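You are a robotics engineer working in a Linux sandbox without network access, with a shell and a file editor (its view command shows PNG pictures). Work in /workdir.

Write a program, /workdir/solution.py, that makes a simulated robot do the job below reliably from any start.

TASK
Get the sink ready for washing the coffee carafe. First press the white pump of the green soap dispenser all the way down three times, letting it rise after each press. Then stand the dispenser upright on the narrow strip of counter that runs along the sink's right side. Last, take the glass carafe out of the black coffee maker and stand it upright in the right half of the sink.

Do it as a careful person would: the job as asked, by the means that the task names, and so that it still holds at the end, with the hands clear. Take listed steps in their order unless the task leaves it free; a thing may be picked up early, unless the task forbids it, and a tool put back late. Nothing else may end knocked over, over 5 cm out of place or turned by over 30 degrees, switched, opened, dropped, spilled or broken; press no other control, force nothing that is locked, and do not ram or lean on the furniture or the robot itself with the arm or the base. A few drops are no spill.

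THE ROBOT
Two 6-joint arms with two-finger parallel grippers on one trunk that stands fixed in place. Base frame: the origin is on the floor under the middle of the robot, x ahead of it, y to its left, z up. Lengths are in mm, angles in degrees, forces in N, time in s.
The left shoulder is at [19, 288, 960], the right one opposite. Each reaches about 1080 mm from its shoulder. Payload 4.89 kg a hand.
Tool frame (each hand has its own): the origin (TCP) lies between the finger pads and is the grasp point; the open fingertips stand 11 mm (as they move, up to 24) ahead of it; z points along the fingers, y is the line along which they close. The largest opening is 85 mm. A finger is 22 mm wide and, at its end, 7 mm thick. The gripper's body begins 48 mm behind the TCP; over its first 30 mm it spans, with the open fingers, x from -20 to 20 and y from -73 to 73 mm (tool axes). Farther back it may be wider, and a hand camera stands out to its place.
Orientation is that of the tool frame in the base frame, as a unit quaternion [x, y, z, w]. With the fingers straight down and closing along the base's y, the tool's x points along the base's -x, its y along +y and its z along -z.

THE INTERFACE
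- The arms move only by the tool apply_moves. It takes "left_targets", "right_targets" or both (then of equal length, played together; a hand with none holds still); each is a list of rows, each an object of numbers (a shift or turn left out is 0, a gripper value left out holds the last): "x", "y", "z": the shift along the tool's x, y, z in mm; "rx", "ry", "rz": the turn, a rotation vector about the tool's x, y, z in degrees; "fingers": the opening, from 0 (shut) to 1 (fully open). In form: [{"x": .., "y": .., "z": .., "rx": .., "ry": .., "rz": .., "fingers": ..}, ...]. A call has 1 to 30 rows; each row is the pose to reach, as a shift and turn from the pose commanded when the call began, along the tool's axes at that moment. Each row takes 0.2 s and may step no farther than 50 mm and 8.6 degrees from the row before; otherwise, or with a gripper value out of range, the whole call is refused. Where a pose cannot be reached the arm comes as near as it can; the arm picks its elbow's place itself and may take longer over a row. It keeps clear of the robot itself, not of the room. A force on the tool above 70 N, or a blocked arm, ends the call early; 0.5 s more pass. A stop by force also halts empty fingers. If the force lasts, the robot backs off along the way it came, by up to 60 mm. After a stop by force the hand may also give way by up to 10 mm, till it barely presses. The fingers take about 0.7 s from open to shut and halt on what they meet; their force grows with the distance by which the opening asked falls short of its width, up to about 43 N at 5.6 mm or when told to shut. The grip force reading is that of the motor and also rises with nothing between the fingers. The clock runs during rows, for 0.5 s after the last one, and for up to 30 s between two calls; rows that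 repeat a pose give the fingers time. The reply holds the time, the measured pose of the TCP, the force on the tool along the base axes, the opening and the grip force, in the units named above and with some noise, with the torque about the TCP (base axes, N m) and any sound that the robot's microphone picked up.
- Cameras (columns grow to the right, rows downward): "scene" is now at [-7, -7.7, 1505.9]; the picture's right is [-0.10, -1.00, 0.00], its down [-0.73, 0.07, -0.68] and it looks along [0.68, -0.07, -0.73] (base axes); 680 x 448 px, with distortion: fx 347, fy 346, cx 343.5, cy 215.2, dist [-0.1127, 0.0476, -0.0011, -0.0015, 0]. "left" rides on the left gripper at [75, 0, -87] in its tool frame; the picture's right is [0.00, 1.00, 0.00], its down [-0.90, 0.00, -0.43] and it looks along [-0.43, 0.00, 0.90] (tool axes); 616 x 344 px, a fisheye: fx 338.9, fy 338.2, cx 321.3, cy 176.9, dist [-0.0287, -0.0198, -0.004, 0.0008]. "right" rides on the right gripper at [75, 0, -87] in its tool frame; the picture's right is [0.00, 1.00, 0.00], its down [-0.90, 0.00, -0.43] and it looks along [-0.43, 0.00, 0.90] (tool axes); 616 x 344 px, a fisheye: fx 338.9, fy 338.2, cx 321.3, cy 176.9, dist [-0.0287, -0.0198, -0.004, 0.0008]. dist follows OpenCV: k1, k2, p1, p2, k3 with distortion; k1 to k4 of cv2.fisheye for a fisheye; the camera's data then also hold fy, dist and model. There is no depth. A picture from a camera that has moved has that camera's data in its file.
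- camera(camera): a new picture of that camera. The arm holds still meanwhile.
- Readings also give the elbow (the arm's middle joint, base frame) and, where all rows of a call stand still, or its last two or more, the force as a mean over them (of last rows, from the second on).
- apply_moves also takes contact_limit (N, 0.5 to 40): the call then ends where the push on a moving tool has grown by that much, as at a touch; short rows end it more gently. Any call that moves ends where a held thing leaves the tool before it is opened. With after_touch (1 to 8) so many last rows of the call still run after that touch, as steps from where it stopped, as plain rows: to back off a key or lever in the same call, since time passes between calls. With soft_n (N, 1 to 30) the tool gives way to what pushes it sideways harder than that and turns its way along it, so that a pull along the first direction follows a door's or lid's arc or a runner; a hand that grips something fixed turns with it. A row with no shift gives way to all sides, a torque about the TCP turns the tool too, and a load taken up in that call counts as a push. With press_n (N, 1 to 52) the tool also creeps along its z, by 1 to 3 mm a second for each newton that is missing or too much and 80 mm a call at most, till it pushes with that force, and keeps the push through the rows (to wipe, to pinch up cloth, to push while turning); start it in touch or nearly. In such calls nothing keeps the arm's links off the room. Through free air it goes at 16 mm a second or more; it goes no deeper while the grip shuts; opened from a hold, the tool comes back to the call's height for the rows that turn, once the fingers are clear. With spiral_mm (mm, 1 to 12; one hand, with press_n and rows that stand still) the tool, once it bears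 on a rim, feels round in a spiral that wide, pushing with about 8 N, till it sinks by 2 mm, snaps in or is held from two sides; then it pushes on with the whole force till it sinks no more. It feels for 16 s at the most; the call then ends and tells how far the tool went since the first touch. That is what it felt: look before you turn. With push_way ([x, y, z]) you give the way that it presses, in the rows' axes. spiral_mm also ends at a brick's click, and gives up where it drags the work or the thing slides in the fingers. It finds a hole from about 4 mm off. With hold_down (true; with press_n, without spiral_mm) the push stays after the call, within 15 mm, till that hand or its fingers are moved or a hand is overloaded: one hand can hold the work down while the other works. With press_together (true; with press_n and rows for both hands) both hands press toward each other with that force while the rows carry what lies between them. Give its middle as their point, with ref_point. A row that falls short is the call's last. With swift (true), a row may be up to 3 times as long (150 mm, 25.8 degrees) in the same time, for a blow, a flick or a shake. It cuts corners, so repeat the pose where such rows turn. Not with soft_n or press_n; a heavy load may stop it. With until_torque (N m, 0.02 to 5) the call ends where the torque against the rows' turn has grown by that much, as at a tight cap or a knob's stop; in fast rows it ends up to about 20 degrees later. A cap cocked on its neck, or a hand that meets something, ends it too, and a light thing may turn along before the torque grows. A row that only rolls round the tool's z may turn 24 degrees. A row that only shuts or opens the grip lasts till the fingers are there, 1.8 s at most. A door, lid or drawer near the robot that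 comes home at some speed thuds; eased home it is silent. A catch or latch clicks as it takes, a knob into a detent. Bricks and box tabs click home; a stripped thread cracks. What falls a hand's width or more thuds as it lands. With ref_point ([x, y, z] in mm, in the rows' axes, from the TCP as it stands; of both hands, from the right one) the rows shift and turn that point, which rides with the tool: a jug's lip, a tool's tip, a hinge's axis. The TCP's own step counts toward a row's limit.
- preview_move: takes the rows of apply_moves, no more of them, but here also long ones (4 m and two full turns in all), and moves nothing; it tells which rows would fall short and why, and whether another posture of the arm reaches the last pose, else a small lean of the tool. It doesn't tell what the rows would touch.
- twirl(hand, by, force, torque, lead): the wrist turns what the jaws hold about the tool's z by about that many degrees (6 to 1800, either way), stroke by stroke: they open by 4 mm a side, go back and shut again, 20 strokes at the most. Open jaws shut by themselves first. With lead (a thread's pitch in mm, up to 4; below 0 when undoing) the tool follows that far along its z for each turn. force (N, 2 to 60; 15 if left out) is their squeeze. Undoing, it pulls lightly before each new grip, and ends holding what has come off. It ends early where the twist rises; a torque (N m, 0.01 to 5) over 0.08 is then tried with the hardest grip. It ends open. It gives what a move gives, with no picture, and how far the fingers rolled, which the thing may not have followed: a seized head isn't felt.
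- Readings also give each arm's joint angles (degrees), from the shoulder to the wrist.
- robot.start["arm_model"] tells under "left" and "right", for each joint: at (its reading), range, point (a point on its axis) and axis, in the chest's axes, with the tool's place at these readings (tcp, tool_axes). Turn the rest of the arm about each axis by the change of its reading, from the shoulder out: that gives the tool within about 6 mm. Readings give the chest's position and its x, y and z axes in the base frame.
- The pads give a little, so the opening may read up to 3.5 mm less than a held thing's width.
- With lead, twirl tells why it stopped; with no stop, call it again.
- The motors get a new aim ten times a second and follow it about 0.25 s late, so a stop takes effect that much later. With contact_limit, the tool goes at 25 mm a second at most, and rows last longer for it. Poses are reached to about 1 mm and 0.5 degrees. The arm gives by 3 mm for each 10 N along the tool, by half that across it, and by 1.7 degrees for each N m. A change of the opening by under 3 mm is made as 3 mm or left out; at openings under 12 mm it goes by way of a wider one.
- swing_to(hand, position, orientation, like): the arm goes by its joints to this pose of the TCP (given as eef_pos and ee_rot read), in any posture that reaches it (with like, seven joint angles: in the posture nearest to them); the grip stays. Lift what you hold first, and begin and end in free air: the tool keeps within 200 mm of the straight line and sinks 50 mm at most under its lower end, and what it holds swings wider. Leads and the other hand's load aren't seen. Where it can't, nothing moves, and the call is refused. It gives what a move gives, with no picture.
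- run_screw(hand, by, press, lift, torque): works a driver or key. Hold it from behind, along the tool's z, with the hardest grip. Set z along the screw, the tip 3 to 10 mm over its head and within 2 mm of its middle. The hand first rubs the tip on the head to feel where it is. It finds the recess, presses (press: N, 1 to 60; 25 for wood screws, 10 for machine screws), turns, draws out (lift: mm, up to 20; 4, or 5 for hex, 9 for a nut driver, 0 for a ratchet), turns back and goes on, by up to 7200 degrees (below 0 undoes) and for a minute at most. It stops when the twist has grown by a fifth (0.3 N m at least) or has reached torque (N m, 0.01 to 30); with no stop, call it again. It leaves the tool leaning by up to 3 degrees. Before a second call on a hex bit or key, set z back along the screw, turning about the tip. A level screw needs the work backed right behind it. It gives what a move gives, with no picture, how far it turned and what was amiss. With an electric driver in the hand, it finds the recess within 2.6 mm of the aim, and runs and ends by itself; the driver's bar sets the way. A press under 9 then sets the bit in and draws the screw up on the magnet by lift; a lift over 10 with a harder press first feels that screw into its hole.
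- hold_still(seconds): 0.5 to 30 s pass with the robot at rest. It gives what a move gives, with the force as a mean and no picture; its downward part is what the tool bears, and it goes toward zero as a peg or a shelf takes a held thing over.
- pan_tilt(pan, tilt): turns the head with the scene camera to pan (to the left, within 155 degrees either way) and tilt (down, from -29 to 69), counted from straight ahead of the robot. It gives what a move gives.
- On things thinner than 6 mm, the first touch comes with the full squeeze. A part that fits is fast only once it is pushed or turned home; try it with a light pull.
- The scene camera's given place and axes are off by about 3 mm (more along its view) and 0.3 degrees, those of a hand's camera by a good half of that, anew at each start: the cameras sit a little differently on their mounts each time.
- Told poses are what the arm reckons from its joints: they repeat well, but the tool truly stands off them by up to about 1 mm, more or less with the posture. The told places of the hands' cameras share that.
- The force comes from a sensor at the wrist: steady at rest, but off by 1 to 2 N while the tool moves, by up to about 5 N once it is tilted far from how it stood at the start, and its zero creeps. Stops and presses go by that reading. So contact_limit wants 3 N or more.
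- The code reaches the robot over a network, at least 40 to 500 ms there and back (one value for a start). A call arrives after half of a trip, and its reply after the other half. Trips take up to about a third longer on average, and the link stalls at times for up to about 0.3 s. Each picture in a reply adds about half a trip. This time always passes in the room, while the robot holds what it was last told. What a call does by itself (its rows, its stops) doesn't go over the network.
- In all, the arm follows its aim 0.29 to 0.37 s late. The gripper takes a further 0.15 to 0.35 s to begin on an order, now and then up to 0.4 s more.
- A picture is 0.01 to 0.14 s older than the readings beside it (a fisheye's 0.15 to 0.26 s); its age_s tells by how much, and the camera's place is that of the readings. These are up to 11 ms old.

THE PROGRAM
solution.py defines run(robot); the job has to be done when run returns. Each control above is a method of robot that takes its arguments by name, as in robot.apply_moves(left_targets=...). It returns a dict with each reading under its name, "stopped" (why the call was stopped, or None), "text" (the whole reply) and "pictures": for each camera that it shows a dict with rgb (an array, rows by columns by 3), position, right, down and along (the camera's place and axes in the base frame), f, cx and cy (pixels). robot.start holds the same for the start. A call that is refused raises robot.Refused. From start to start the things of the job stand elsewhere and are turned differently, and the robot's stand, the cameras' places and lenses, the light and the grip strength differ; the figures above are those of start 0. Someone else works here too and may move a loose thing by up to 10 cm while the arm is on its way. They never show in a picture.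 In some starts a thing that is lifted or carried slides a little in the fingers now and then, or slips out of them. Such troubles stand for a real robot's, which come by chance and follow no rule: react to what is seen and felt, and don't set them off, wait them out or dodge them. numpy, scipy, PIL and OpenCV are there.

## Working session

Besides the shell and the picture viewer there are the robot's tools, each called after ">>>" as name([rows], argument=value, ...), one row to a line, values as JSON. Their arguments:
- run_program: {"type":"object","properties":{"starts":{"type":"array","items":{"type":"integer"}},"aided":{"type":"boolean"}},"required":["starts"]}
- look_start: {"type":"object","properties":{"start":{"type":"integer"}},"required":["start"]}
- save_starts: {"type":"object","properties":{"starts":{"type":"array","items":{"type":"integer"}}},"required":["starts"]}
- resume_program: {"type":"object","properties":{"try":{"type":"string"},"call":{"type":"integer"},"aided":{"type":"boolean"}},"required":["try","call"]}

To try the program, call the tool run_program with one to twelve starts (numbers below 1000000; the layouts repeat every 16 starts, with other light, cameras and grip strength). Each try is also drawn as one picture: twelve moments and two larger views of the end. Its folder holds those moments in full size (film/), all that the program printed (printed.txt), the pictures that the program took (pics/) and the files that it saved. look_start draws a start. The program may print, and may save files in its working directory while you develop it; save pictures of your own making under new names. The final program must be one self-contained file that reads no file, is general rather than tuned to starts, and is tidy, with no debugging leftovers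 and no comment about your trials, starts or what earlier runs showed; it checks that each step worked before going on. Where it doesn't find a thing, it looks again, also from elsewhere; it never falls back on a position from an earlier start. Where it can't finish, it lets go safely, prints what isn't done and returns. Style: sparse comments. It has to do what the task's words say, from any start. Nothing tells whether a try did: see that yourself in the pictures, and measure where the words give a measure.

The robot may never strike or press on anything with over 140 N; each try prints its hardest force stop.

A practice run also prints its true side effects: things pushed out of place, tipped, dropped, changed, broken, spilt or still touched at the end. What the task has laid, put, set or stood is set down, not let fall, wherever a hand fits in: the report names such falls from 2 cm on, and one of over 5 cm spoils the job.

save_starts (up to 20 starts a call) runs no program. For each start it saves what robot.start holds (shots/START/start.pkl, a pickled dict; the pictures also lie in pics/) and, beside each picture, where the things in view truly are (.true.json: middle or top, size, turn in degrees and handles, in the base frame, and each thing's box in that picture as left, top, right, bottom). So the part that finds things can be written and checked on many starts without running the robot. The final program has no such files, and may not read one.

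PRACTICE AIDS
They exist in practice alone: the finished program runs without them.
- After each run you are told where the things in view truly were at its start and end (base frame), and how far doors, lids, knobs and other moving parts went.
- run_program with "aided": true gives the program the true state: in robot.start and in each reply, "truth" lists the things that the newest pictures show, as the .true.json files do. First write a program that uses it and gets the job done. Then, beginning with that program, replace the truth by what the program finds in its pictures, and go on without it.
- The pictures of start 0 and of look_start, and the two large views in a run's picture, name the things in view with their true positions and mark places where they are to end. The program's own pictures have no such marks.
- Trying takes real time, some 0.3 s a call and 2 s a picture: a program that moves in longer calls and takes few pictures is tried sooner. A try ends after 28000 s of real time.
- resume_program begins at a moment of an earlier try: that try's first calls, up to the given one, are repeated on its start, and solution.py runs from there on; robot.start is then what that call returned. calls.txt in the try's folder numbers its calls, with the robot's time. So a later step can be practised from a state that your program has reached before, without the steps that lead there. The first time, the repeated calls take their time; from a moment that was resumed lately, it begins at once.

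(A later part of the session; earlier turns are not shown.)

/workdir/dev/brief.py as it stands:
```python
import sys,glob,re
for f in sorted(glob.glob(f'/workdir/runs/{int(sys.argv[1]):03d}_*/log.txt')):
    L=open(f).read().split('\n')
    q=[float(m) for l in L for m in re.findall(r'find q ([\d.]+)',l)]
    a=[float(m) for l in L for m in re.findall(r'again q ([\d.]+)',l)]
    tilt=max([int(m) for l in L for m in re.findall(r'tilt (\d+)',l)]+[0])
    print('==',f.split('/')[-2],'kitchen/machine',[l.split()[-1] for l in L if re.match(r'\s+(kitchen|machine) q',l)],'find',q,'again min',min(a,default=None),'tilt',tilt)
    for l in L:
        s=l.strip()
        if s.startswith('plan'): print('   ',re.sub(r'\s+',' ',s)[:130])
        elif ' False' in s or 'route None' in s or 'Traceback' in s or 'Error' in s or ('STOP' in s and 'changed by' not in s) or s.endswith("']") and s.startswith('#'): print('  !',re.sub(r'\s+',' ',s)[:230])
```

```bash
cd /workdir/dev && cat build.sh && ./build.sh && wc ../solution.py && python brief.py 18 | head -100
```

```text
#!/bin/sh
cd /workdir/dev
cat p1_geom.py p2_plan.py p3_see.py p4_job.py $1 > ../solution.py
python -c "exec(open('../solution.py').read())"
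 1173  6297 51776 ../solution.py
== 018_start27 kitchen/machine ['0.74', '0.73', '0.65'] find [1.0, 0.85, 0.9, 0.85, 0.98, 0.95] again min 0.22 tilt 4
    plan lean 45 at [ -8.1 -1.4 139.8] goal [100. -3. 910.] yaw -0.0 merit 35.0 51.0 way gap 25 slack 22 (0.8s)
    plan lean 40 at [92.2 -0. 75.8] goal [120. 224. 760.] yaw -160.0 merit 27.0 8.0 way gap 16 slack 12 (1.1s)
  ! #74 t 179.8 r n7 cl 7 at [932.6 -4.9 836.1] F [-2. -0.9 5.4] o 14.1 [[1000.0, -35.0, 815.0] yaw 156.0 tilt 0 [760.0, 871.0]] ['the right forearm leant on something, up to 5 N']
== 018_start33 kitchen/machine ['0.82', '0.78', '0.78'] find [0.97, 0.89, 0.89, 0.9, 0.78, 0.7, 0.64, 0.74, 0.76] again min 0.07 tilt 10
  ! still_there dispenser False [1027.3 113.5 760. ] 67 K [ 67.2 342.4 760. ] yaw 112.2 [[940.0, 81.0, 828.0] yaw -152.0 tilt 0 [760.0, 897.0]] (0.1s)
    plan lean 45 at [ -4.5 12.5 139.8] goal [100. -3. 910.] yaw 100.0 merit 30.0 77.0 way gap 25 slack 45 (0.8s)
  ! still_there dispenser False [993.7 69.7 760. ] 59 K [ 74.4 287.7 760. ] yaw 103.6 [[941.0, 81.0, 828.0] yaw -152.0 tilt 0 [760.0, 897.0]] (0.1s)
  ! take dispenser False [993.7 69.7 760. ] 59 K [ 74.4 287.7 760. ] yaw 103.6 [[941.0, 81.0, 828.0] yaw -152.0 tilt 0 [760.0, 897.0]] (0.2s)
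    plan lean 30 at [ -1.8 0. 141.1] goal [100. -3. 910.] yaw 10.0 merit 35.0 53.0 way gap 27 slack 22 (0.7s)
    plan lean 40 at [92.2 -0. 75.8] goal [120. 205. 760.] yaw 150.0 merit 30.0 33.0 way gap 19 slack 20 (1.0s)
  ! still_there carafe False [ 695. -430.7 942. ] 138 K [ 216.3 -277.7 942. ] yaw -177.5 [[681.0, -419.0, 997.0] yaw 138.0 tilt 0 [942.0, 1053.0]] (0.2s)
  ! take carafe False [ 695. -430.7 942. ] 138 K [ 216.3 -277.7 942. ] yaw -177.5 [[681.0, -419.0, 997.0] yaw 138.0 tilt 0 [942.0, 1053.0]] (0.2s)
    plan lean 40 at [92.2 -0. 75.8] goal [120. 205. 760.] yaw 150.0 merit 22.0 33.0 way gap 13 slack 21 (1.0s)
== 018_start34 kitchen/machine ['0.00', '0.90', '0.54', '0.73'] find [0.97, 0.95, 0.99, 0.95, 0.71, 0.22, 0.79, 0.86, 0.91, 0.96] again min 0.79 tilt 29
    plan lean 10 at [ 0.4 -0. 140.3] goal [100. -3. 910.] yaw 40.0 merit 53.0 45.0 way gap 27 slack 62 (1.0s)
  ! convey False (0.0s)
    plan lean 10 at [ -0.4 0. 140.3] goal [100. -3. 910.] yaw -0.0 merit 62.0 54.0 way gap 27 slack 45 (0.9s)
    plan lean 40 at [92.2 -0. 75.8] goal [ 60. 224. 760.] yaw 120.0 merit 30.0 50.0 way gap 14 slack 18 (1.6s)
  ! convey False (0.1s)
    plan lean 25 at [91.1 -0. 76.5] goal [120. 243. 760.] yaw -160.0 merit 39.0 32.0 way gap 7 slack 24 (2.0s)
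== 018_start35 kitchen/machine ['0.89', '0.72', '0.78'] find [1.0, 0.98, 0.99, 0.58] again min 0.61 tilt 3
    plan lean 5 at [ -0.2 0. 139.6] goal [100. -3. 910.] yaw -20.0 merit 41.0 58.0 way gap 27 slack 60 (0.9s)
    plan lean 50 at [92.8 -0. 75.2] goal [ 80. 224. 760.] yaw 130.0 merit 32.0 33.0 way gap 10 slack 11 (1.2s)
== 018_start36 kitchen/machine ['0.82', '0.86', '0.85'] find [0.94, 0.95, 0.97, 0.81, 0.71, 0.68, 0.73, 0.75] again min 0.49 tilt 1
    plan lean 25 at [ -1.5 0. 141.2] goal [ 80. -3. 910.] yaw 20.0 merit 35.0 51.0 way gap 27 slack 19 (0.7s)
    plan lean 40 at [ -6.2 0. 140.4] goal [100. -3. 910.] yaw 20.0 merit 94.0 72.0 way gap 25 slack 42 (0.8s)
    plan lean 40 at [92.2 -0. 75.8] goal [120. 205. 760.] yaw 150.0 merit 18.0 33.0 way gap 10 slack 20 (0.9s)
    plan lean 40 at [92.2 -0. 75.8] goal [120. 205. 760.] yaw 150.0 merit 22.0 33.0 way gap 13 slack 19 (1.0s)
```

```bash
cd /workdir/dev && cat p1_geom.py p2_plan.py
```

```text
"""Pump the soap three times, stand the dispenser beside the sink, stand the carafe in the sink.

Lengths are in mm and angles in degrees. A pose is a 4x4 matrix in the base frame.
"""
import contextlib
import itertools

import cv2
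import numpy as np
from scipy.spatial.transform import Rotation

UP = np.array([0.0, 0.0, 1.0])


# ---------------------------------------------------------------- poses

def pose(at=(0, 0, 0), turn=(0, 0, 0)):
    """Poses from places and rotation vectors."""
    at, turn = np.broadcast_arrays(np.asarray(at, float), np.asarray(turn, float))
    T = np.zeros(at.shape[:-1] + (4, 4))
    axes = Rotation.from_rotvec(np.radians(turn).reshape(-1, 3)).as_matrix()
    T[..., :3, :3] = axes.reshape(at.shape[:-1] + (3, 3))
    T[..., :3, 3] = at
    T[..., 3, 3] = 1
    return T


def vec(x, y, z):
    return np.stack(np.broadcast_arrays(x, y, z), -1).astype(float)


def upright(x, y, z, yaw=0.0):
    return pose(vec(x, y, z), vec(0, 0, yaw))


def leaning(azimuth, lean, roll=0.0):
    """Fingers leaning from straight down toward the azimuth; at roll 0 the camera trails."""
    return (pose(turn=vec(0, 0, azimuth)) @ pose(turn=vec(0, 180 - np.asarray(lean), 0))
            @ pose(turn=vec(0, 0, roll)))


def place(T):
    return T[..., :3, 3]


def yaw_of(T):
    return np.degrees(np.arctan2(T[..., 1, 0], T[..., 0, 0]))


def tilt_of(T):
    return np.degrees(np.arccos(np.clip(T[..., 2, 2], -1, 1)))


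def turn_of(T):
    turn = Rotation.from_matrix(T[..., :3, :3].reshape(-1, 3, 3)).as_rotvec(degrees=True)
    return turn.reshape(T.shape[:-2] + (3,))


def inverse(T):
    return np.linalg.inv(T)


def carry(T, points):
    return np.asarray(points, float) @ np.swapaxes(T[..., :3, :3], -1, -2) + T[..., None, :3, 3]


def raised(T, height):
    return pose(vec(0, 0, height)) @ T


def backed(T, distance):
    return T @ pose(vec(0, 0, -np.asarray(distance)))


def between(A, B, fractions):
    D = inverse(A) @ B
    f = np.asarray(fractions, float)[:, None]
    return A[..., None, :, :] @ pose(place(D)[..., None, :] * f, turn_of(D)[..., None, :] * f)


def norm(v):
    return np.sqrt(np.einsum("...i,...i", v, v))


def dot(a, b):
    return np.einsum("...i,...i", a, b)


def apart(A, B):
    D = inverse(A) @ B
    return norm(place(D)), norm(turn_of(D))


def grid(*ranges):
    return np.array(list(itertools.product(*ranges)), float).T


def ring(rx, ry, z, n=24):
    a = np.linspace(0, 2 * np.pi, n, endpoint=False)
    return vec(rx * np.cos(a), ry * np.sin(a), z)


# ---------------------------------------------------------------- arm and room models

SIDE = {"left": 1.0, "right": -1.0}
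JOINT_RANGE = np.array([[-110, 100], [-60, 105], [6, 150], [-20, 215], [22, 158], [-170, 170]])
HAND_CAMERA = pose((75, 0, -87), (0, -25.4, 0))

# Kitchen frame: origin under the middle of the strip, x toward the wall, y to the left.
COUNTER, SINK_FLOOR, HOT_PLATE = 910.0, 760.0, 942.0
BASIN_MIDDLE, BASIN_HALF = np.array([58.0, 379.0]), np.array([193.0, 289.0])
KEEP_OUT = [
    ((350, -3000, 0), (900, 3000, 2500)),      # wall
    ((25, -3000, 1355), (400, -90, 2500)),     # wall cupboards
    ((20, 680, 1320), (400, 3000, 2500)),
    ((208, -148, 900), (400, -72, 1210)),      # things along the back
    ((250, -80, 900), (400, 160, 1170)),
    ((270, 360, 900), (400, 700, 1175)),
    ((-130, 545, 700), (20, 700, 1035)),       # cutlery holder and dishes
    ((-190, 690, 900), (400, 1200, 1050)),
    ((90, 690, 900), (400, 1200, 1280)),
]
SPOUT = [((300, 400, 1070), (172, 343, 1092), 22), ((168, 341, 1066), (168, 341, 1090), 22)]


def balls(points, radius):
    points = np.asarray(points, float).reshape(-1, 3)
    return np.column_stack([points, np.full(len(points), float(radius))])


def moved_balls(T, solid):
    return np.column_stack([carry(T, solid[:, :3]), solid[:, 3]])


DISPENSER_BALLS = np.vstack([balls(grid((-16, 16), [0], (24, 50, 80)).T, 25),
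                             balls([0, 0, 120], 17), balls(vec([0, 16, 30], 0, 156), 13)])
CARAFE_BALLS = np.vstack([balls(ring(33, 33, 18, 8), 18), balls(ring(34, 34, 42, 8), 24),
                          balls(ring(30, 30, 93, 7), 18), balls(vec(89, 0, [35, 65, 97]), 9)])


def fingertip(opening):
    return 24.0 - 13.0 * (opening / 85.0) ** 2.2


def hand_balls(opening):
    y, tip = opening / 2, fingertip(opening)
    finger = np.array([[0, y + 1, tip - 11, 11], [0, y + 5, tip - 30, 12], [0, y + 12, tip - 50, 19],
                       [0, y / 2 + 33, -62, 19], [0, 52, -80, 19], [0, 17, -68, 22]])
    return np.vstack([finger, finger * [1, -1, 1, 1],
                      balls(vec(0, 0, np.arange(-120, -280, -30)), 41),
                      balls(vec(-40, 0, [-90, -108]), 20), balls([81, 0, -99], 26), balls([56, 0, -115], 12)])


def solve_arm(hand, T):
    """Joint angles for tool poses, how far each lies inside its range, and balls round the links."""
    mirror = np.array([1, SIDE[hand], 1])
    foot = np.array([60.0, 420.0, 960.0])
    x, z = T[..., :3, 0] * mirror, T[..., :3, 2] * mirror
    wrist = place(T) * mirror - 242 * z - foot
    span = np.maximum(np.hypot(wrist[..., 0], wrist[..., 1]), 140)
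    swing = np.arctan2(wrist[..., 1], wrist[..., 0]) + np.arcsin(134 / span)
    out, side = vec(np.cos(swing), np.sin(swing), 0), vec(-np.sin(swing), np.cos(swing), 0)
    link = np.cross(z, side)
    sine = norm(link) + 1e-9
    link = link / sine[..., None]
    knuckle = wrist - 100 * link
    r, h = dot(knuckle, out), knuckle[..., 2]
    cosine = (r * r + h * h - 425 ** 2 - 392 ** 2) / (2 * 425 * 392)
    bend = np.arccos(np.clip(cosine, -1, 1))
    lift = np.arctan2(r, h) - np.arctan2(392 * np.sin(bend), 425 + 392 * np.cos(bend))
    pitch = np.arctan2(-link[..., 2], dot(link, out))
    q = np.degrees(np.stack([-swing, lift, bend, lift + bend - pitch, np.arctan2(sine, -dot(z, side)),
                             np.arctan2(dot(np.cross(link, x), z), -dot(link, x))], -1))
    slack = np.minimum(q - JOINT_RANGE[:, 0], JOINT_RANGE[:, 1] - q).min(-1)
    slack = slack - 200 * np.maximum(cosine - 1, 0)
    elbow = 425 * (np.sin(lift)[..., None] * out + np.cos(lift)[..., None] * UP)
    forearm_end = knuckle + 127 * side
    limbs = [(knuckle - 20 * link, wrist - 35 * link, 3, 43), (knuckle + 40 * side, forearm_end + 20 * side, 4, 43),
             (elbow - 7 * side, forearm_end, 8, 47), (elbow - 150 * side, elbow - 15 * side, 3, 64),
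             (-138 * side, elbow - 138 * side, 6, 62)]
    centres = [a + (b - a) * f for a, b, n, _ in limbs for f in np.linspace(0, 1, n)]
    radii = np.array([radius for _, _, n, radius in limbs for _ in range(n)], float)
    return q, slack, (np.stack(centres, -2) + foot) * mirror, radii


def winding(hand, A, B):
    """How far the tool has to turn from A to B, given that the wrist can't roll past its stop."""
    rolls = [solve_arm(hand, T)[0][..., 5] for T in (A, B)]
    return np.maximum(apart(A, B)[1], np.abs(rolls[1] - rolls[0]))


def arm_balls(hand, T, opening):
    _, _, centres, radii = solve_arm(hand, T)
    return np.vstack([moved_balls(T, hand_balls(opening)), np.column_stack([centres, radii])])


def corner_gap(*gaps):
    outside = np.sqrt(sum(np.maximum(g, 0) ** 2 for g in gaps))
    return outside + np.minimum(np.maximum.reduce(gaps), 0)


def box_gap(P, low, high):
    return corner_gap(*(np.maximum(low[i] - P[..., i], P[..., i] - high[i]) for i in range(3)))


def rod_gap(P, a, b, radius):
    a, d = np.asarray(a, P.dtype), np.subtract(b, a).astype(P.dtype)
    f = np.clip((P - a) @ d / (d @ d), 0, 1)
    return norm(P - a - f[..., None] * d) - radius


def basin_gap(P):
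    """Level distance of kitchen points from the basin's walls, positive inside."""
    d = np.abs(P[..., :2] - BASIN_MIDDLE.astype(P.dtype)) - (BASIN_HALF - 55).astype(P.dtype)
    return 55 - corner_gap(d[..., 0], d[..., 1]) - 0.14 * np.clip(COUNTER - P[..., 2], 0, 150)


def kitchen_gap(P):
    x, y, z = P[..., 0], P[..., 1], P[..., 2]
    beside = np.minimum(corner_gap(-187 - x, -84 - y), 38 - x)
    gap = corner_gap(np.maximum(beside, basin_gap(P)), z - COUNTER - 3)
    gap = np.minimum(gap, z - SINK_FLOOR)
    for low, high in KEEP_OUT:
        gap = np.minimum(gap, box_gap(P, low, high))
    for rod in SPOUT:
        gap = np.minimum(gap, rod_gap(P, *rod))
    return gap


def machine_gap(P):
    """The coffee maker's frame lies under the hot plate's middle, x to its front."""
    x, y, z = P[..., 0], P[..., 1], P[..., 2]
    plan = corner_gap(np.maximum(x - 15, -80 - x), np.abs(y) - 13) - 62
    gap = corner_gap(plan, np.maximum(np.minimum(z - 32, 160 - z), z - 262))
    return np.minimum(gap, box_gap(P, (-142, -75, 0), (-62, 75, 250)))


class Room:
    """What an arm has to keep clear of."""

    def __init__(self):
        self.kitchen = None
        self.machine = None
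        self.things = {}

    def gap(self, P, ignore=()):
        P = P.astype(np.float32)
        gap = rod_gap(P, (-40, 0, 700), (-40, 0, 1540), 95)
        for frame, distance in ((self.kitchen, kitchen_gap), (self.machine, machine_gap)):
            if frame is not None:
                gap = np.minimum(gap, distance(carry(inverse(frame), P).astype(np.float32)))
        for name, solid in self.things.items():
            if name not in ignore:
                centres = solid[:, :3].astype(np.float32)
                squares = dot(P, P)[..., None] - 2 * P @ centres.T + dot(centres, centres)
                gap = np.minimum(gap, (np.sqrt(np.abs(squares)) - solid[:, 3].astype(np.float32)).min(-1))
        return gap

    def landing(self, T):
        """Where a thing would stand after falling from this pose."""
        P = place(T) - np.arange(0, place(T)[2], 2.0)[:, None] * UP
        return pose(P[(self.gap(P, self.things) < 0).argmax()], (0, 0, yaw_of(T)))

    def clearance(self, hand, T, opening, load=None, ignore=()):
        """For tool poses: the arm's least gap to the room, and the joints' slack."""
        _, slack, centres, radii = solve_arm(hand, T)
        own = hand_balls(opening) if load is None else np.vstack([hand_balls(opening), load])
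        gap = np.full(slack.shape, -100.0)
        live = slack > -25
        P = np.concatenate([carry(T[live], own[:, :3]), centres[live]], -2)
        gap[live] = (self.gap(P, (hand, *ignore)) - np.r_[own[:, 3], radii]).min(-1, initial=500)
        return gap, slack

    def merit(self, hand, poses, opening, load=None, ignore=(), enough=30):
        """Above zero where all of the poses can be taken; higher is roomier."""
        worst = np.inf
        for T in poses:
            gap, slack = self.clearance(hand, T, opening, load, ignore)
            worst = np.minimum(worst, np.minimum(np.minimum(gap, 1.5 * slack), enough))
        return worst

    def route(self, hand, start, goal, opening, load=None, ignore=()):
        """Tool poses from start to goal round the room's things, or None. A load that is upright
        at both ends stays so."""
        rng = np.random.default_rng(0)
        straight = between(start, goal, [0.25, 0.5, 0.75])
        ends = self.clearance(hand, np.array([start, goal]), opening, load, ignore)[0]
        least = np.minimum([ends[0] - 1, 0, 0, ends[1] - 1], 0)

        def paths(offsets):
            vias = pose(turn=vec(0, 0, offsets[..., 3])) @ straight
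            vias[..., :3, 3] = place(straight) + offsets[..., :3]
            first, last = (np.broadcast_to(T, (len(vias), 1, 4, 4)) for T in (start, goal))
            return np.concatenate([first, vias, last], 1)

        def rate(corners, samples):
            T = between(corners[:, :-1], corners[:, 1:], np.linspace(0, 1, samples + 1)[1:])
            gap, slack = self.clearance(hand, T, opening, load, ignore)
            roll = solve_arm(hand, np.concatenate([corners[:, :1], T.reshape(len(T), -1, 4, 4)], 1))[0][..., 5]
            wraps = np.abs(np.diff(roll, axis=1)).max(1) > 120
            distance, angle = apart(corners[:, :-1], corners[:, 1:])
            tight = np.maximum(45 - gap, 0) ** 2 / 4 + 60 * np.maximum(6 - gap, 0) + 3 * np.maximum(8 - slack, 0) ** 2
            leg = np.hypot(distance, 3 * angle)
            cost = (tight.mean(-1) * (leg + 30)).sum(1) / 60 + leg.sum(1) + 1e5 * wraps
            free = (gap.min(-1) > least).all(1) & (slack.min((1, 2)) > -4) & ~wraps
            return cost, free, free & (tight.max((1, 2)) < 25)

        turns = np.outer([0, 360, -360], [0.25, 0.5, 0.75])[..., None] * [0, 0, 0, 1]
        cost, _, roomy = rate(paths(turns), 16)
        if roomy[0]:
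            return [goal]
        best = turns[cost.argmin()]
        spread = np.array([70, 70, 70, 25.0])
        for _ in range(3):
            for scale in (1.5, 1.0, 0.7, 0.5, 0.35, 0.25, 0.15, 0.1):
                noise = rng.normal(size=(60, 3, 4)) * (rng.random((60, 3, 1)) < 0.6)
                noise += rng.normal(size=(60, 1, 4)) * (rng.random((60, 1, 4)) < 0.4)
                offsets = np.concatenate([best[None], best + noise * spread * scale])
                best = offsets[rate(paths(offsets), 8)[0].argmin()]
            if rate(paths(best[None]), 24)[1][0]:
                return list(paths(best[None])[0, 1:])
            spread = spread * [1.3, 1.3, 1.3, 2.5]
        return None


# ---------------------------------------------------------------- grips

PUMP_TOP, PUMP_TRAVEL = 165.0, 13.0
COLLAR_WIDTH = 30.0
HEAD_OUTLINE = np.array([(-10, 8), (-7.5, 11), (4, 11), (22, 7.5), (38, 5)])


def collar_grips():
    """Tool poses in the dispenser's frame, their lean, and the gap they leave to pump and shoulder."""
    azimuth, lean, roll, back = grid(range(0, 360, 10), range(0, 61, 5), (0, 180), (0, 5))
    keep = (lean >= 40) | (back == 0)
    azimuth, lean, roll, back = azimuth[keep], lean[keep], roll[keep], back[keep]
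    tip = fingertip(COLLAR_WIDTH)
    behind = back + 11 * np.maximum(1 - lean / 30, 0)
    corner = vec(-behind * np.cos(np.radians(azimuth)), -behind * np.sin(np.radians(azimuth)), 116)
    G = pose(corner) @ leaning(azimuth, lean) @ pose((-11, 0, -tip)) @ pose(turn=vec(0, 0, roll))
    x = np.linspace(-10, 38, 15)
    y = np.interp(x, *HEAD_OUTLINE.T)
    head = np.vstack([vec(x, s * y, z) for s in (1, -1) for z in (154, 160, 165)] + [[37, 0, 148]])
    P = np.abs(carry(inverse(G), head)) * [1, 1, 0] + carry(inverse(G), head) * UP
    side = COLLAR_WIDTH / 2 - P[..., 1]
    pads = corner_gap(P[..., 0] - 11, side, P[..., 2] - tip)
    links = corner_gap(P[..., 0] - 19, side, P[..., 2] - tip + 38)
    palm = corner_gap(P[..., 0] - 20, P[..., 2] + 46)
    fit = np.minimum(np.minimum(pads, links), palm).min(-1) - 0.2 * back
    return G[fit > -1], lean[fit > -1], fit[fit > -1]


def handle_grips():
    """Tool poses in the carafe's frame (x toward the handle) and their lean."""
    azimuth, lean, roll = grid((180,), range(25, 61, 5), (0, 180))
    return pose((89, 0, 72)) @ leaning(azimuth, lean, roll) @ pose((0, 0, -5)), lean


def pump_touches():
    """Tool poses, seen from the point that the shut fingers' lowest edge touches, and their lean."""
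    azimuth, lean, roll = grid(range(0, 360, 15), range(0, 56, 5), (0, 180))
    edge = np.where(lean > 0, 11.0, 0.0)
    return leaning(azimuth, lean) @ pose(vec(-edge, 0, -fingertip(0))) @ pose(turn=vec(0, 0, roll)), lean
```

```bash
cd /workdir/dev && cat p3_see.py
```

```text
# ---------------------------------------------------------------- seeing

LIGHT, GREEN = 0, 1


class View:
    """A picture with its camera, its lightness and greenness, and what the robot hides in it."""

    def __init__(self, picture, shift=0.0):
        self.picture = picture
        self.position = np.asarray(picture["position"], float) + shift
        self.axes = np.array([picture[k] for k in ("right", "down", "along")], float)
        rgb = cv2.GaussianBlur(picture["rgb"].astype(np.float32), (0, 0), 0.6)
        r, g, b = np.moveaxis(rgb, -1, 0)
        self.layers = [np.log(rgb.mean(-1) + 15), 3 * (g - (r + b) / 2) / (r + g + b + 30)]
        self.hidden = np.zeros(rgb.shape[:2], np.uint8)
        self.slopes = {}

    def project(self, P):
        x, y, z = np.moveaxis((P - self.position) @ self.axes.T, -1, 0)
        k = self.picture["dist"]
        if self.picture["model"] == "fisheye":
            r = np.hypot(x, y) + 1e-9
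            t = np.arctan2(r, z)
            s = t * t
            gain = t * (1 + s * (k[0] + s * (k[1] + s * (k[2] + s * k[3])))) / r
            x, y, ahead = x * gain, y * gain, t < 1.2
        else:
            x, y = x / np.maximum(z, 1), y / np.maximum(z, 1)
            s = x * x + y * y
            gain = 1 + s * (k[0] + s * (k[1] + s * k[4]))
            x, y = (x * gain + 2 * k[2] * x * y + k[3] * (s + 2 * x * x),
                    y * gain + 2 * k[3] * x * y + k[2] * (s + 2 * y * y))
            ahead = (z > 1) & (s < 2.6)
        pixels = np.stack([self.picture["f"] * x + self.picture["cx"],
                           self.picture["fy"] * y + self.picture["cy"]], -1)
        return np.where(ahead[..., None], pixels, -1e3)

    def hide_hull(self, P):
        pixels = self.project(P)
        pixels = pixels[pixels[:, 0] > -1e3]
        if len(pixels) > 2:
            cv2.fillConvexPoly(self.hidden, cv2.convexHull(pixels.astype(np.int32)), 1)

    def hide_fingers(self, tool, opening):
        y, tip = opening / 2 - 1, fingertip(opening)
        for x, ys, zs in ((12, (y, y + 10), (tip - 38, tip + 1)), (12, (y, y + 16), (tip - 38, tip - 18)),
                          (20, (y, y + 34), (-60, tip - 36))):
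            for side in (1, -1):
                self.hide_hull(carry(tool, grid((-x, x), ys, zs).T * [1, side, 1]))

    def hide_balls(self, solid):
        across = ring(1, 1, 0, 10) @ self.axes
        for ball in solid:
            self.hide_hull(ball[:3] + ball[3] * across)

    def read(self, image, pixels):
        flat = pixels.reshape(-1, 2).astype(np.float32)
        rows = np.resize(flat, (-(-len(flat) // 512), 512, 2))
        values = cv2.remap(image, rows, None, cv2.INTER_LINEAR)
        return values.reshape(-1, *image.shape[2:])[:len(flat)].reshape(pixels.shape[:-1] + image.shape[2:])

    def shows(self, pixels):
        free = (1 - self.hidden).astype(np.float32)
        free[:2], free[-2:], free[:, :2], free[:, -2:] = 0, 0, 0, 0
        return self.read(free, pixels) > 0.9

    def step(self, pixels, normals, layer, blur):
        """How much the given layers rise across an edge with these normals."""
        if blur not in self.slopes:
            smooth = [cv2.GaussianBlur(image, (0, 0), blur) for image in self.layers]
            slopes = np.dstack([cv2.Sobel(image, -1, dx, 1 - dx) for image in smooth for dx in (1, 0)])
            self.slopes[blur] = slopes * np.float32(np.hypot(blur, 1.2) * 2.5 / 8)
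        slope = self.read(self.slopes[blur], pixels)
        slope = np.where((layer == LIGHT)[..., None], slope[..., :2], slope[..., 2:])
        rise = dot(slope, normals)
        return rise * rise ** 2 / (dot(slope, slope) + 1e-6)

    def edges(self, P, along):
        """Pixels of edge points, and normals toward the edges' left."""
        pixels = self.project(P)
        d = self.project(P + along) - pixels
        return pixels, d[..., ::-1] * [1, -1] / (norm(d)[..., None] + 1e-9)


class Lines:
    """Straight edges, each lighter on its left."""

    def __init__(self, lines, spacing):
        ends = np.array(lines, float)
        counts = (norm(ends[:, 1] - ends[:, 0]) / spacing).astype(int)
        self.points = np.vstack([np.linspace(a, b, n) for (a, b), n in zip(ends, counts)])
        along = np.repeat(ends[:, 1] - ends[:, 0], counts, 0)
        self.along = along / norm(along)[:, None]

    def outline(self, T, view):
        return self.points, self.along, np.full(len(self.points), LIGHT)


class Shape:
    """Convex parts as (corners, layer, sign of the part against its ground, parts that cover its rim)."""

    def __init__(self, spacing, lowest=-1.0, **parts):
        self.spacing, self.lowest, self.parts = spacing, lowest, parts

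    def outline(self, T, view):
        pixels = {name: view.project(carry(T, part[0])).astype(np.float32) for name, part in self.parts.items()}
        hulls = {name: cv2.convexHull(p, returnPoints=False)[:, 0] for name, p in pixels.items()}
        found = [(np.zeros((0, 3)), np.zeros((0, 3)), np.zeros(0, int))]
        for name, (corners, layer, sign, covers) in self.parts.items():
            if not sign or len(hulls[name]) < 3:
                continue
            loop = corners[np.r_[hulls[name], hulls[name][0]]]
            sides = np.diff(loop, axis=0)
            marks = np.r_[0, np.cumsum(norm(sides))]
            at = np.arange(self.spacing / 2, marks[-1], self.spacing)
            i = np.searchsorted(marks, at) - 1
            along = sides[i] / norm(sides[i])[:, None]
            P = loop[i] + along * (at - marks[i])[:, None]
            keep, seen = P[:, 2] > self.lowest, view.project(carry(T, P))
            for other in covers:
                hull = pixels[other][hulls[other]]
                keep &= np.array([cv2.pointPolygonTest(hull, tuple(p), True) < -2 for p in seen])
            found.append((P[keep], -sign * along[keep], np.full(keep.sum(), layer)))
        return tuple(np.concatenate(column) for column in zip(*found))


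def lathe(*profile):
    return np.vstack([ring(*level) for level in profile])


def slab(outline, *heights):
    x, y = np.transpose(outline)
    return np.vstack([vec(x, side * y, z) for side in (1, -1) for z in heights])


KITCHEN_EDGES = [((-188, -70, 874), (-188, 800, 874)), ((30, -83, 882), (-180, -83, 882)),
                 ((41, -1000, 874), (41, -110, 874)), ((210, 95, 912), (-90, 95, 912)),
                 ((-134, 150, 912), (-134, 520, 912)), ((253, 150, 913), (253, 580, 913)),
                 ((-170, 400, 120), (-170, -70, 120)), ((-150, -76, 80), (50, -76, 80)),
                 ((63, -130, 135), (63, -680, 135))]
KITCHEN = Lines(KITCHEN_EDGES, 20)

PAD_STRIP = np.array([((11.8, 43.6, 6), (11.8, 43.6, -26)), ((11.8, 44, -27.2), (11.8, 48.2, -27.2)),
                      ((11.8, 48.7, -26), (11.8, 48.7, -5))])
OPEN_FINGERS = Lines(np.vstack([PAD_STRIP, PAD_STRIP[:, ::-1] * [1, -1, 1]]), 1)

HEAD = slab(HEAD_OUTLINE, PUMP_TOP, PUMP_TOP - 10.5)
PUMP = Shape(2, head=(HEAD, LIGHT, 1, ()))
DISPENSER = Shape(
    3, 62,
    head=(HEAD, LIGHT, 1, ("stem", "collar")),
    stem=(lathe((4, 4, 156), (7, 7, 132)), LIGHT, 0, ()),
    collar=(lathe((16, 16, 117), (16, 16, 130.5), (13, 13, 132.5)), LIGHT, 1, ("head", "stem")),
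    body=(lathe((36, 23, 0), (40, 25, 10), (40, 25, 65), (38, 24, 80), (28, 19, 92), (10, 10, 112)),
          GREEN, 1, ("head", "stem", "collar")))

GLASS = lathe((44, 44, 0), (52, 52, 14), (56.5, 56.5, 28), (57.5, 57.5, 38), (53.5, 53.5, 56), (44, 44, 94))
BAND = lathe((47.5, 47.5, 93.5), (47.5, 47.5, 111))
CARAFE = Shape(
    4,
    bar=(lathe((3, 6.5, 30), (3, 6.5, 92)) + [90, 0, 0], LIGHT, -1, ("bridge",)),
    bridge=(np.vstack([ring(6.5, 4, 0, 12)[:, [2, 0, 1]] + [x, 0, z] for x, z in ((46, 106), (80, 103), (90, 92))]),
            LIGHT, -1, ("bar", "band")),
    band=(BAND, LIGHT, -1, ("bar", "bridge")),
    glass=(GLASS, LIGHT, 1, ("bar", "bridge", "band")))

MACHINE_PLAN = np.array([(72, 20), (54, 52), (20, 71), (-90, 71), (-131, 62), (-139, 20)])
MACHINE = Shape(
    10,
    top=(slab(MACHINE_PLAN, 252, 240), LIGHT, -1, ("basket", "column")),
    basket=(lathe((63, 63, 164), (64, 64, 220)), LIGHT, -1, ("top", "column", "band")),
    column=(slab([(-62, 71), *MACHINE_PLAN[3:]], 10, 220), LIGHT, -1, ("top", "basket", "base", "glass", "band")),
    base=(slab([(80, 20), (62, 50), *MACHINE_PLAN[2:]], 2, 23), LIGHT, -1, ("column", "glass")),
    band=(BAND + [0, 0, 32], LIGHT, 0, ()),
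    glass=(GLASS + [0, 0, 32], LIGHT, 1, ("band", "basket")))


def likeness(view, outline, poses, blur):
    """How well the picture's edges bear out an outline at each of the poses."""
    P, along, layer = outline
    if not len(P):
        return np.zeros(len(poses))
    pixels, normals = view.edges(carry(poses, P), along @ np.swapaxes(poses[:, :3, :3], 1, 2))
    seen = view.shows(pixels)
    rise = np.tanh(view.step(pixels, normals, layer, blur) / 0.3)
    return (rise * seen).sum(1) / np.maximum(seen.sum(1), 0.6 * len(P))


def matches(view, outline, T, reach):
    """For the outline's points in view: the nearest edge's offset in pixels, and its strength."""
    P, along, layer = outline
    pixels, normals = view.edges(carry(T, P), along @ T[:3, :3].T)
    seen = view.shows(pixels) if len(P) else np.zeros(0, bool)
    if not seen.any():
        return P[seen], normals[seen], np.zeros(0), np.zeros(0)
    P, pixels, normals, layer = P[seen], pixels[seen], normals[seen], layer[seen]
    offsets = np.arange(-reach, reach + 0.1, 0.25)
    rise = view.step(pixels[:, None] + normals[:, None] * offsets[:, None], normals[:, None], layer[:, None], 0.7)
    peak = np.zeros(rise.shape, bool)
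    peak[:, 1:-1] = (rise[:, 1:-1] >= rise[:, :-2]) & (rise[:, 1:-1] > rise[:, 2:])
    rise = np.where(peak, np.maximum(rise, 0), 0)
    best = (np.sqrt(rise) * np.exp(-0.5 * (offsets / reach) ** 2)).argmax(1)
    return P, normals, offsets[best], np.tanh((rise[np.arange(len(P)), best] / 0.16) ** 2)


STANDING = (30, 30, 0, 0, 0, 20)


def refine(model, views, T, loose=STANDING, reaches=(8, 5, 4, 3, 2.5, 2.5), pivot=(0, 0, 0)):
    """Fits a pose to the edges; loose tells how far it may shift and turn about the pivot,
    in its own axes. Gives the pose and the share of the outline that was found."""
    loose, change = np.array(loose, float), np.zeros(6)
    free = np.flatnonzero(loose)
    centre = pose(pivot)

    def moved(c):
        return T @ centre @ pose(c[..., :3], c[..., 3:]) @ inverse(centre)

    for reach in reaches:
        now, nudged = moved(change), moved(change + 0.1 * np.eye(6)[free])
        slopes, offsets, strengths = [], [], []
        for view in views:
            P, normals, offset, strength = matches(view, model.outline(now, view), now, reach)
            shift = view.project(carry(nudged, P)) - view.project(carry(now, P))
            slopes.append(dot(shift, normals).T / 0.1)
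            offsets.append(offset)
            strengths.append(strength)
        J, offset, strength = np.vstack(slopes), np.concatenate(offsets), np.concatenate(strengths)
        if len(offset) < 12:
            return T, 0.0
        prior, step = 4 / loose[free] ** 2, np.zeros(len(free))
        for _ in range(5):
            weight = strength / (1 + ((offset - J @ step) / (0.4 * reach)) ** 2)
            step = np.linalg.solve(J.T * weight @ J + np.diag(prior), J.T * weight @ offset - prior * change[free])
        change[free] += step
    return moved(change), float(np.mean(strength * (np.abs(offset - J @ step) < 1.5)))


def search(model, views, groups, blur, apart_by=(25, 25), loose=STANDING):
    """The best fit from groups of trial poses; the poses of a group look much alike."""
    poses = np.concatenate(groups)
    scores = np.concatenate([sum(likeness(view, model.outline(group[len(group) // 2], view), group, blur)
                                 for view in views) for group in groups])
    fits = []
    for _ in range(8):
        first = poses[scores.argmax()]
        fits.append(refine(model, views, first, loose, reaches=(3 * blur, 2 * blur, 4, 3, 2.5)))
        near = norm(place(poses) - place(first)) < apart_by[0]
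        alike = np.einsum("nij,ij->n", poses[:, :3, :3], first[:3, :3]) > 1 + 2 * np.cos(np.radians(apart_by[1]))
        scores[near & alike] = -np.inf
    return refine(model, views, max(fits, key=lambda fit: fit[1])[0], loose, reaches=(3, 2.5, 2.5))


def find_kitchen(views):
    """Tries the places and headings from which a robot might face the sink."""
    x, y, heading = grid(range(-950, -299, 25), range(-900, 501, 25), range(-70, 111, 4))
    poses = inverse(upright(x, y, 0, heading))
    outline = Lines(KITCHEN_EDGES, 70).outline(None, None)
    scores = np.concatenate([sum(likeness(view, outline, part, 7) for view in views)
                             for part in np.array_split(poses, 20)])
    return search(KITCHEN, views, [poses[np.argsort(-scores)[:600]]], 5, (50, 6), (60, 60, 0, 0, 0, 6))


def find_machine(views, kitchen):
    x, y = grid(range(110, 301, 15), range(-800, -149, 15))
    return search(MACHINE, views, [kitchen @ upright(x, y, COUNTER, yaw) for yaw in range(75, 290, 15)], 3)


def find_standing(model, view, places, spacing):
    """Finds an upright thing at one of the places, then the turn that explains most of its edges."""
    fits = [(None, 0.0)]
    cells = np.round(places / 160)
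    for cell in np.unique(cells, axis=0):
        near = places[(cells == cell).all(1)]
        blur = int(np.clip(0.5 * spacing * view.picture["f"] / norm(near.mean(0) + 90 * UP - view.position), 2, 8))
        fits.append(search(model, [view], [pose(near, (0, 0, yaw)) for yaw in range(0, 360, 20)], blur))
    T, quality = max(fits, key=lambda fit: fit[1])
    if not quality:
        return None, 0.0
    turned = T @ upright(0, 0, 0, np.arange(0, 360, 3))
    found = [(matches(view, model.outline(U, view), U, 3)[3] - 0.25).sum() for U in turned]
    return refine(model, [view], turned[np.argmax(found)], reaches=(5, 4, 3, 2.5, 2.5))


def standing_places(kitchen, spacing):
    """Places on the sink's floor and on the counters."""
    x, y = grid(range(-170, 330, spacing), range(-700, 650, spacing))
    P = np.vstack([vec(x, y, SINK_FLOOR), vec(x, y, COUNTER)])
    borne = (kitchen_gap(P) < 0.5) & (kitchen_gap(P + 20 * UP) > 10)
    return carry(kitchen, P[borne])


def find_dispenser(view, kitchen):
    places = standing_places(kitchen, 4)
    pixels = view.project(places[:, None] + ring(18, 18, 82, 8))
    green = (view.read(view.layers[GREEN], pixels) > 0.3).mean(1)
    return find_standing(DISPENSER, view, places[green > max(0.2, 0.35 * green.max())], 5)


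def find_carafe(view, places, spacing):
    """Keeps the places where something light stands under something dark, and tries those."""
    toward = view.position - places
    toward[:, 2] = 0
    front = places + 47 * toward / norm(toward)[:, None]
    side = np.cross(UP, toward) / norm(toward)[:, None]
    across = front[:, None] + side[:, None] * np.array([-22, -11, 0, 11, 22])[:, None]
    glass, band = (view.project(across + z * UP) for z in (76, 102))
    contrast = view.read(view.layers[LIGHT], glass) - view.read(view.layers[LIGHT], band)
    contrast = np.median(contrast * view.shows(glass) * view.shows(band), axis=1)
    best = np.argsort(-contrast)[:300]
    return find_standing(CARAFE, view, places[best[contrast[best] > 0.25]], spacing)


def find_again(model, view, T):
    x, y = grid(range(-33, 34, 3), range(-33, 34, 3))
    return search(model, [view], [T @ upright(x, y, 0, yaw) for yaw in (-5, 0, 5)], 5, (6, 90), (10, 10, 0, 0, 0, 3))


def pump_is_down(view, T):
    scores = likeness(view, PUMP.outline(T, view), raised(T, -np.arange(PUMP_TRAVEL + 1)), 1.5)
    return scores[4:].max() > max(scores[:3].max() + 0.12, 0.45)
```

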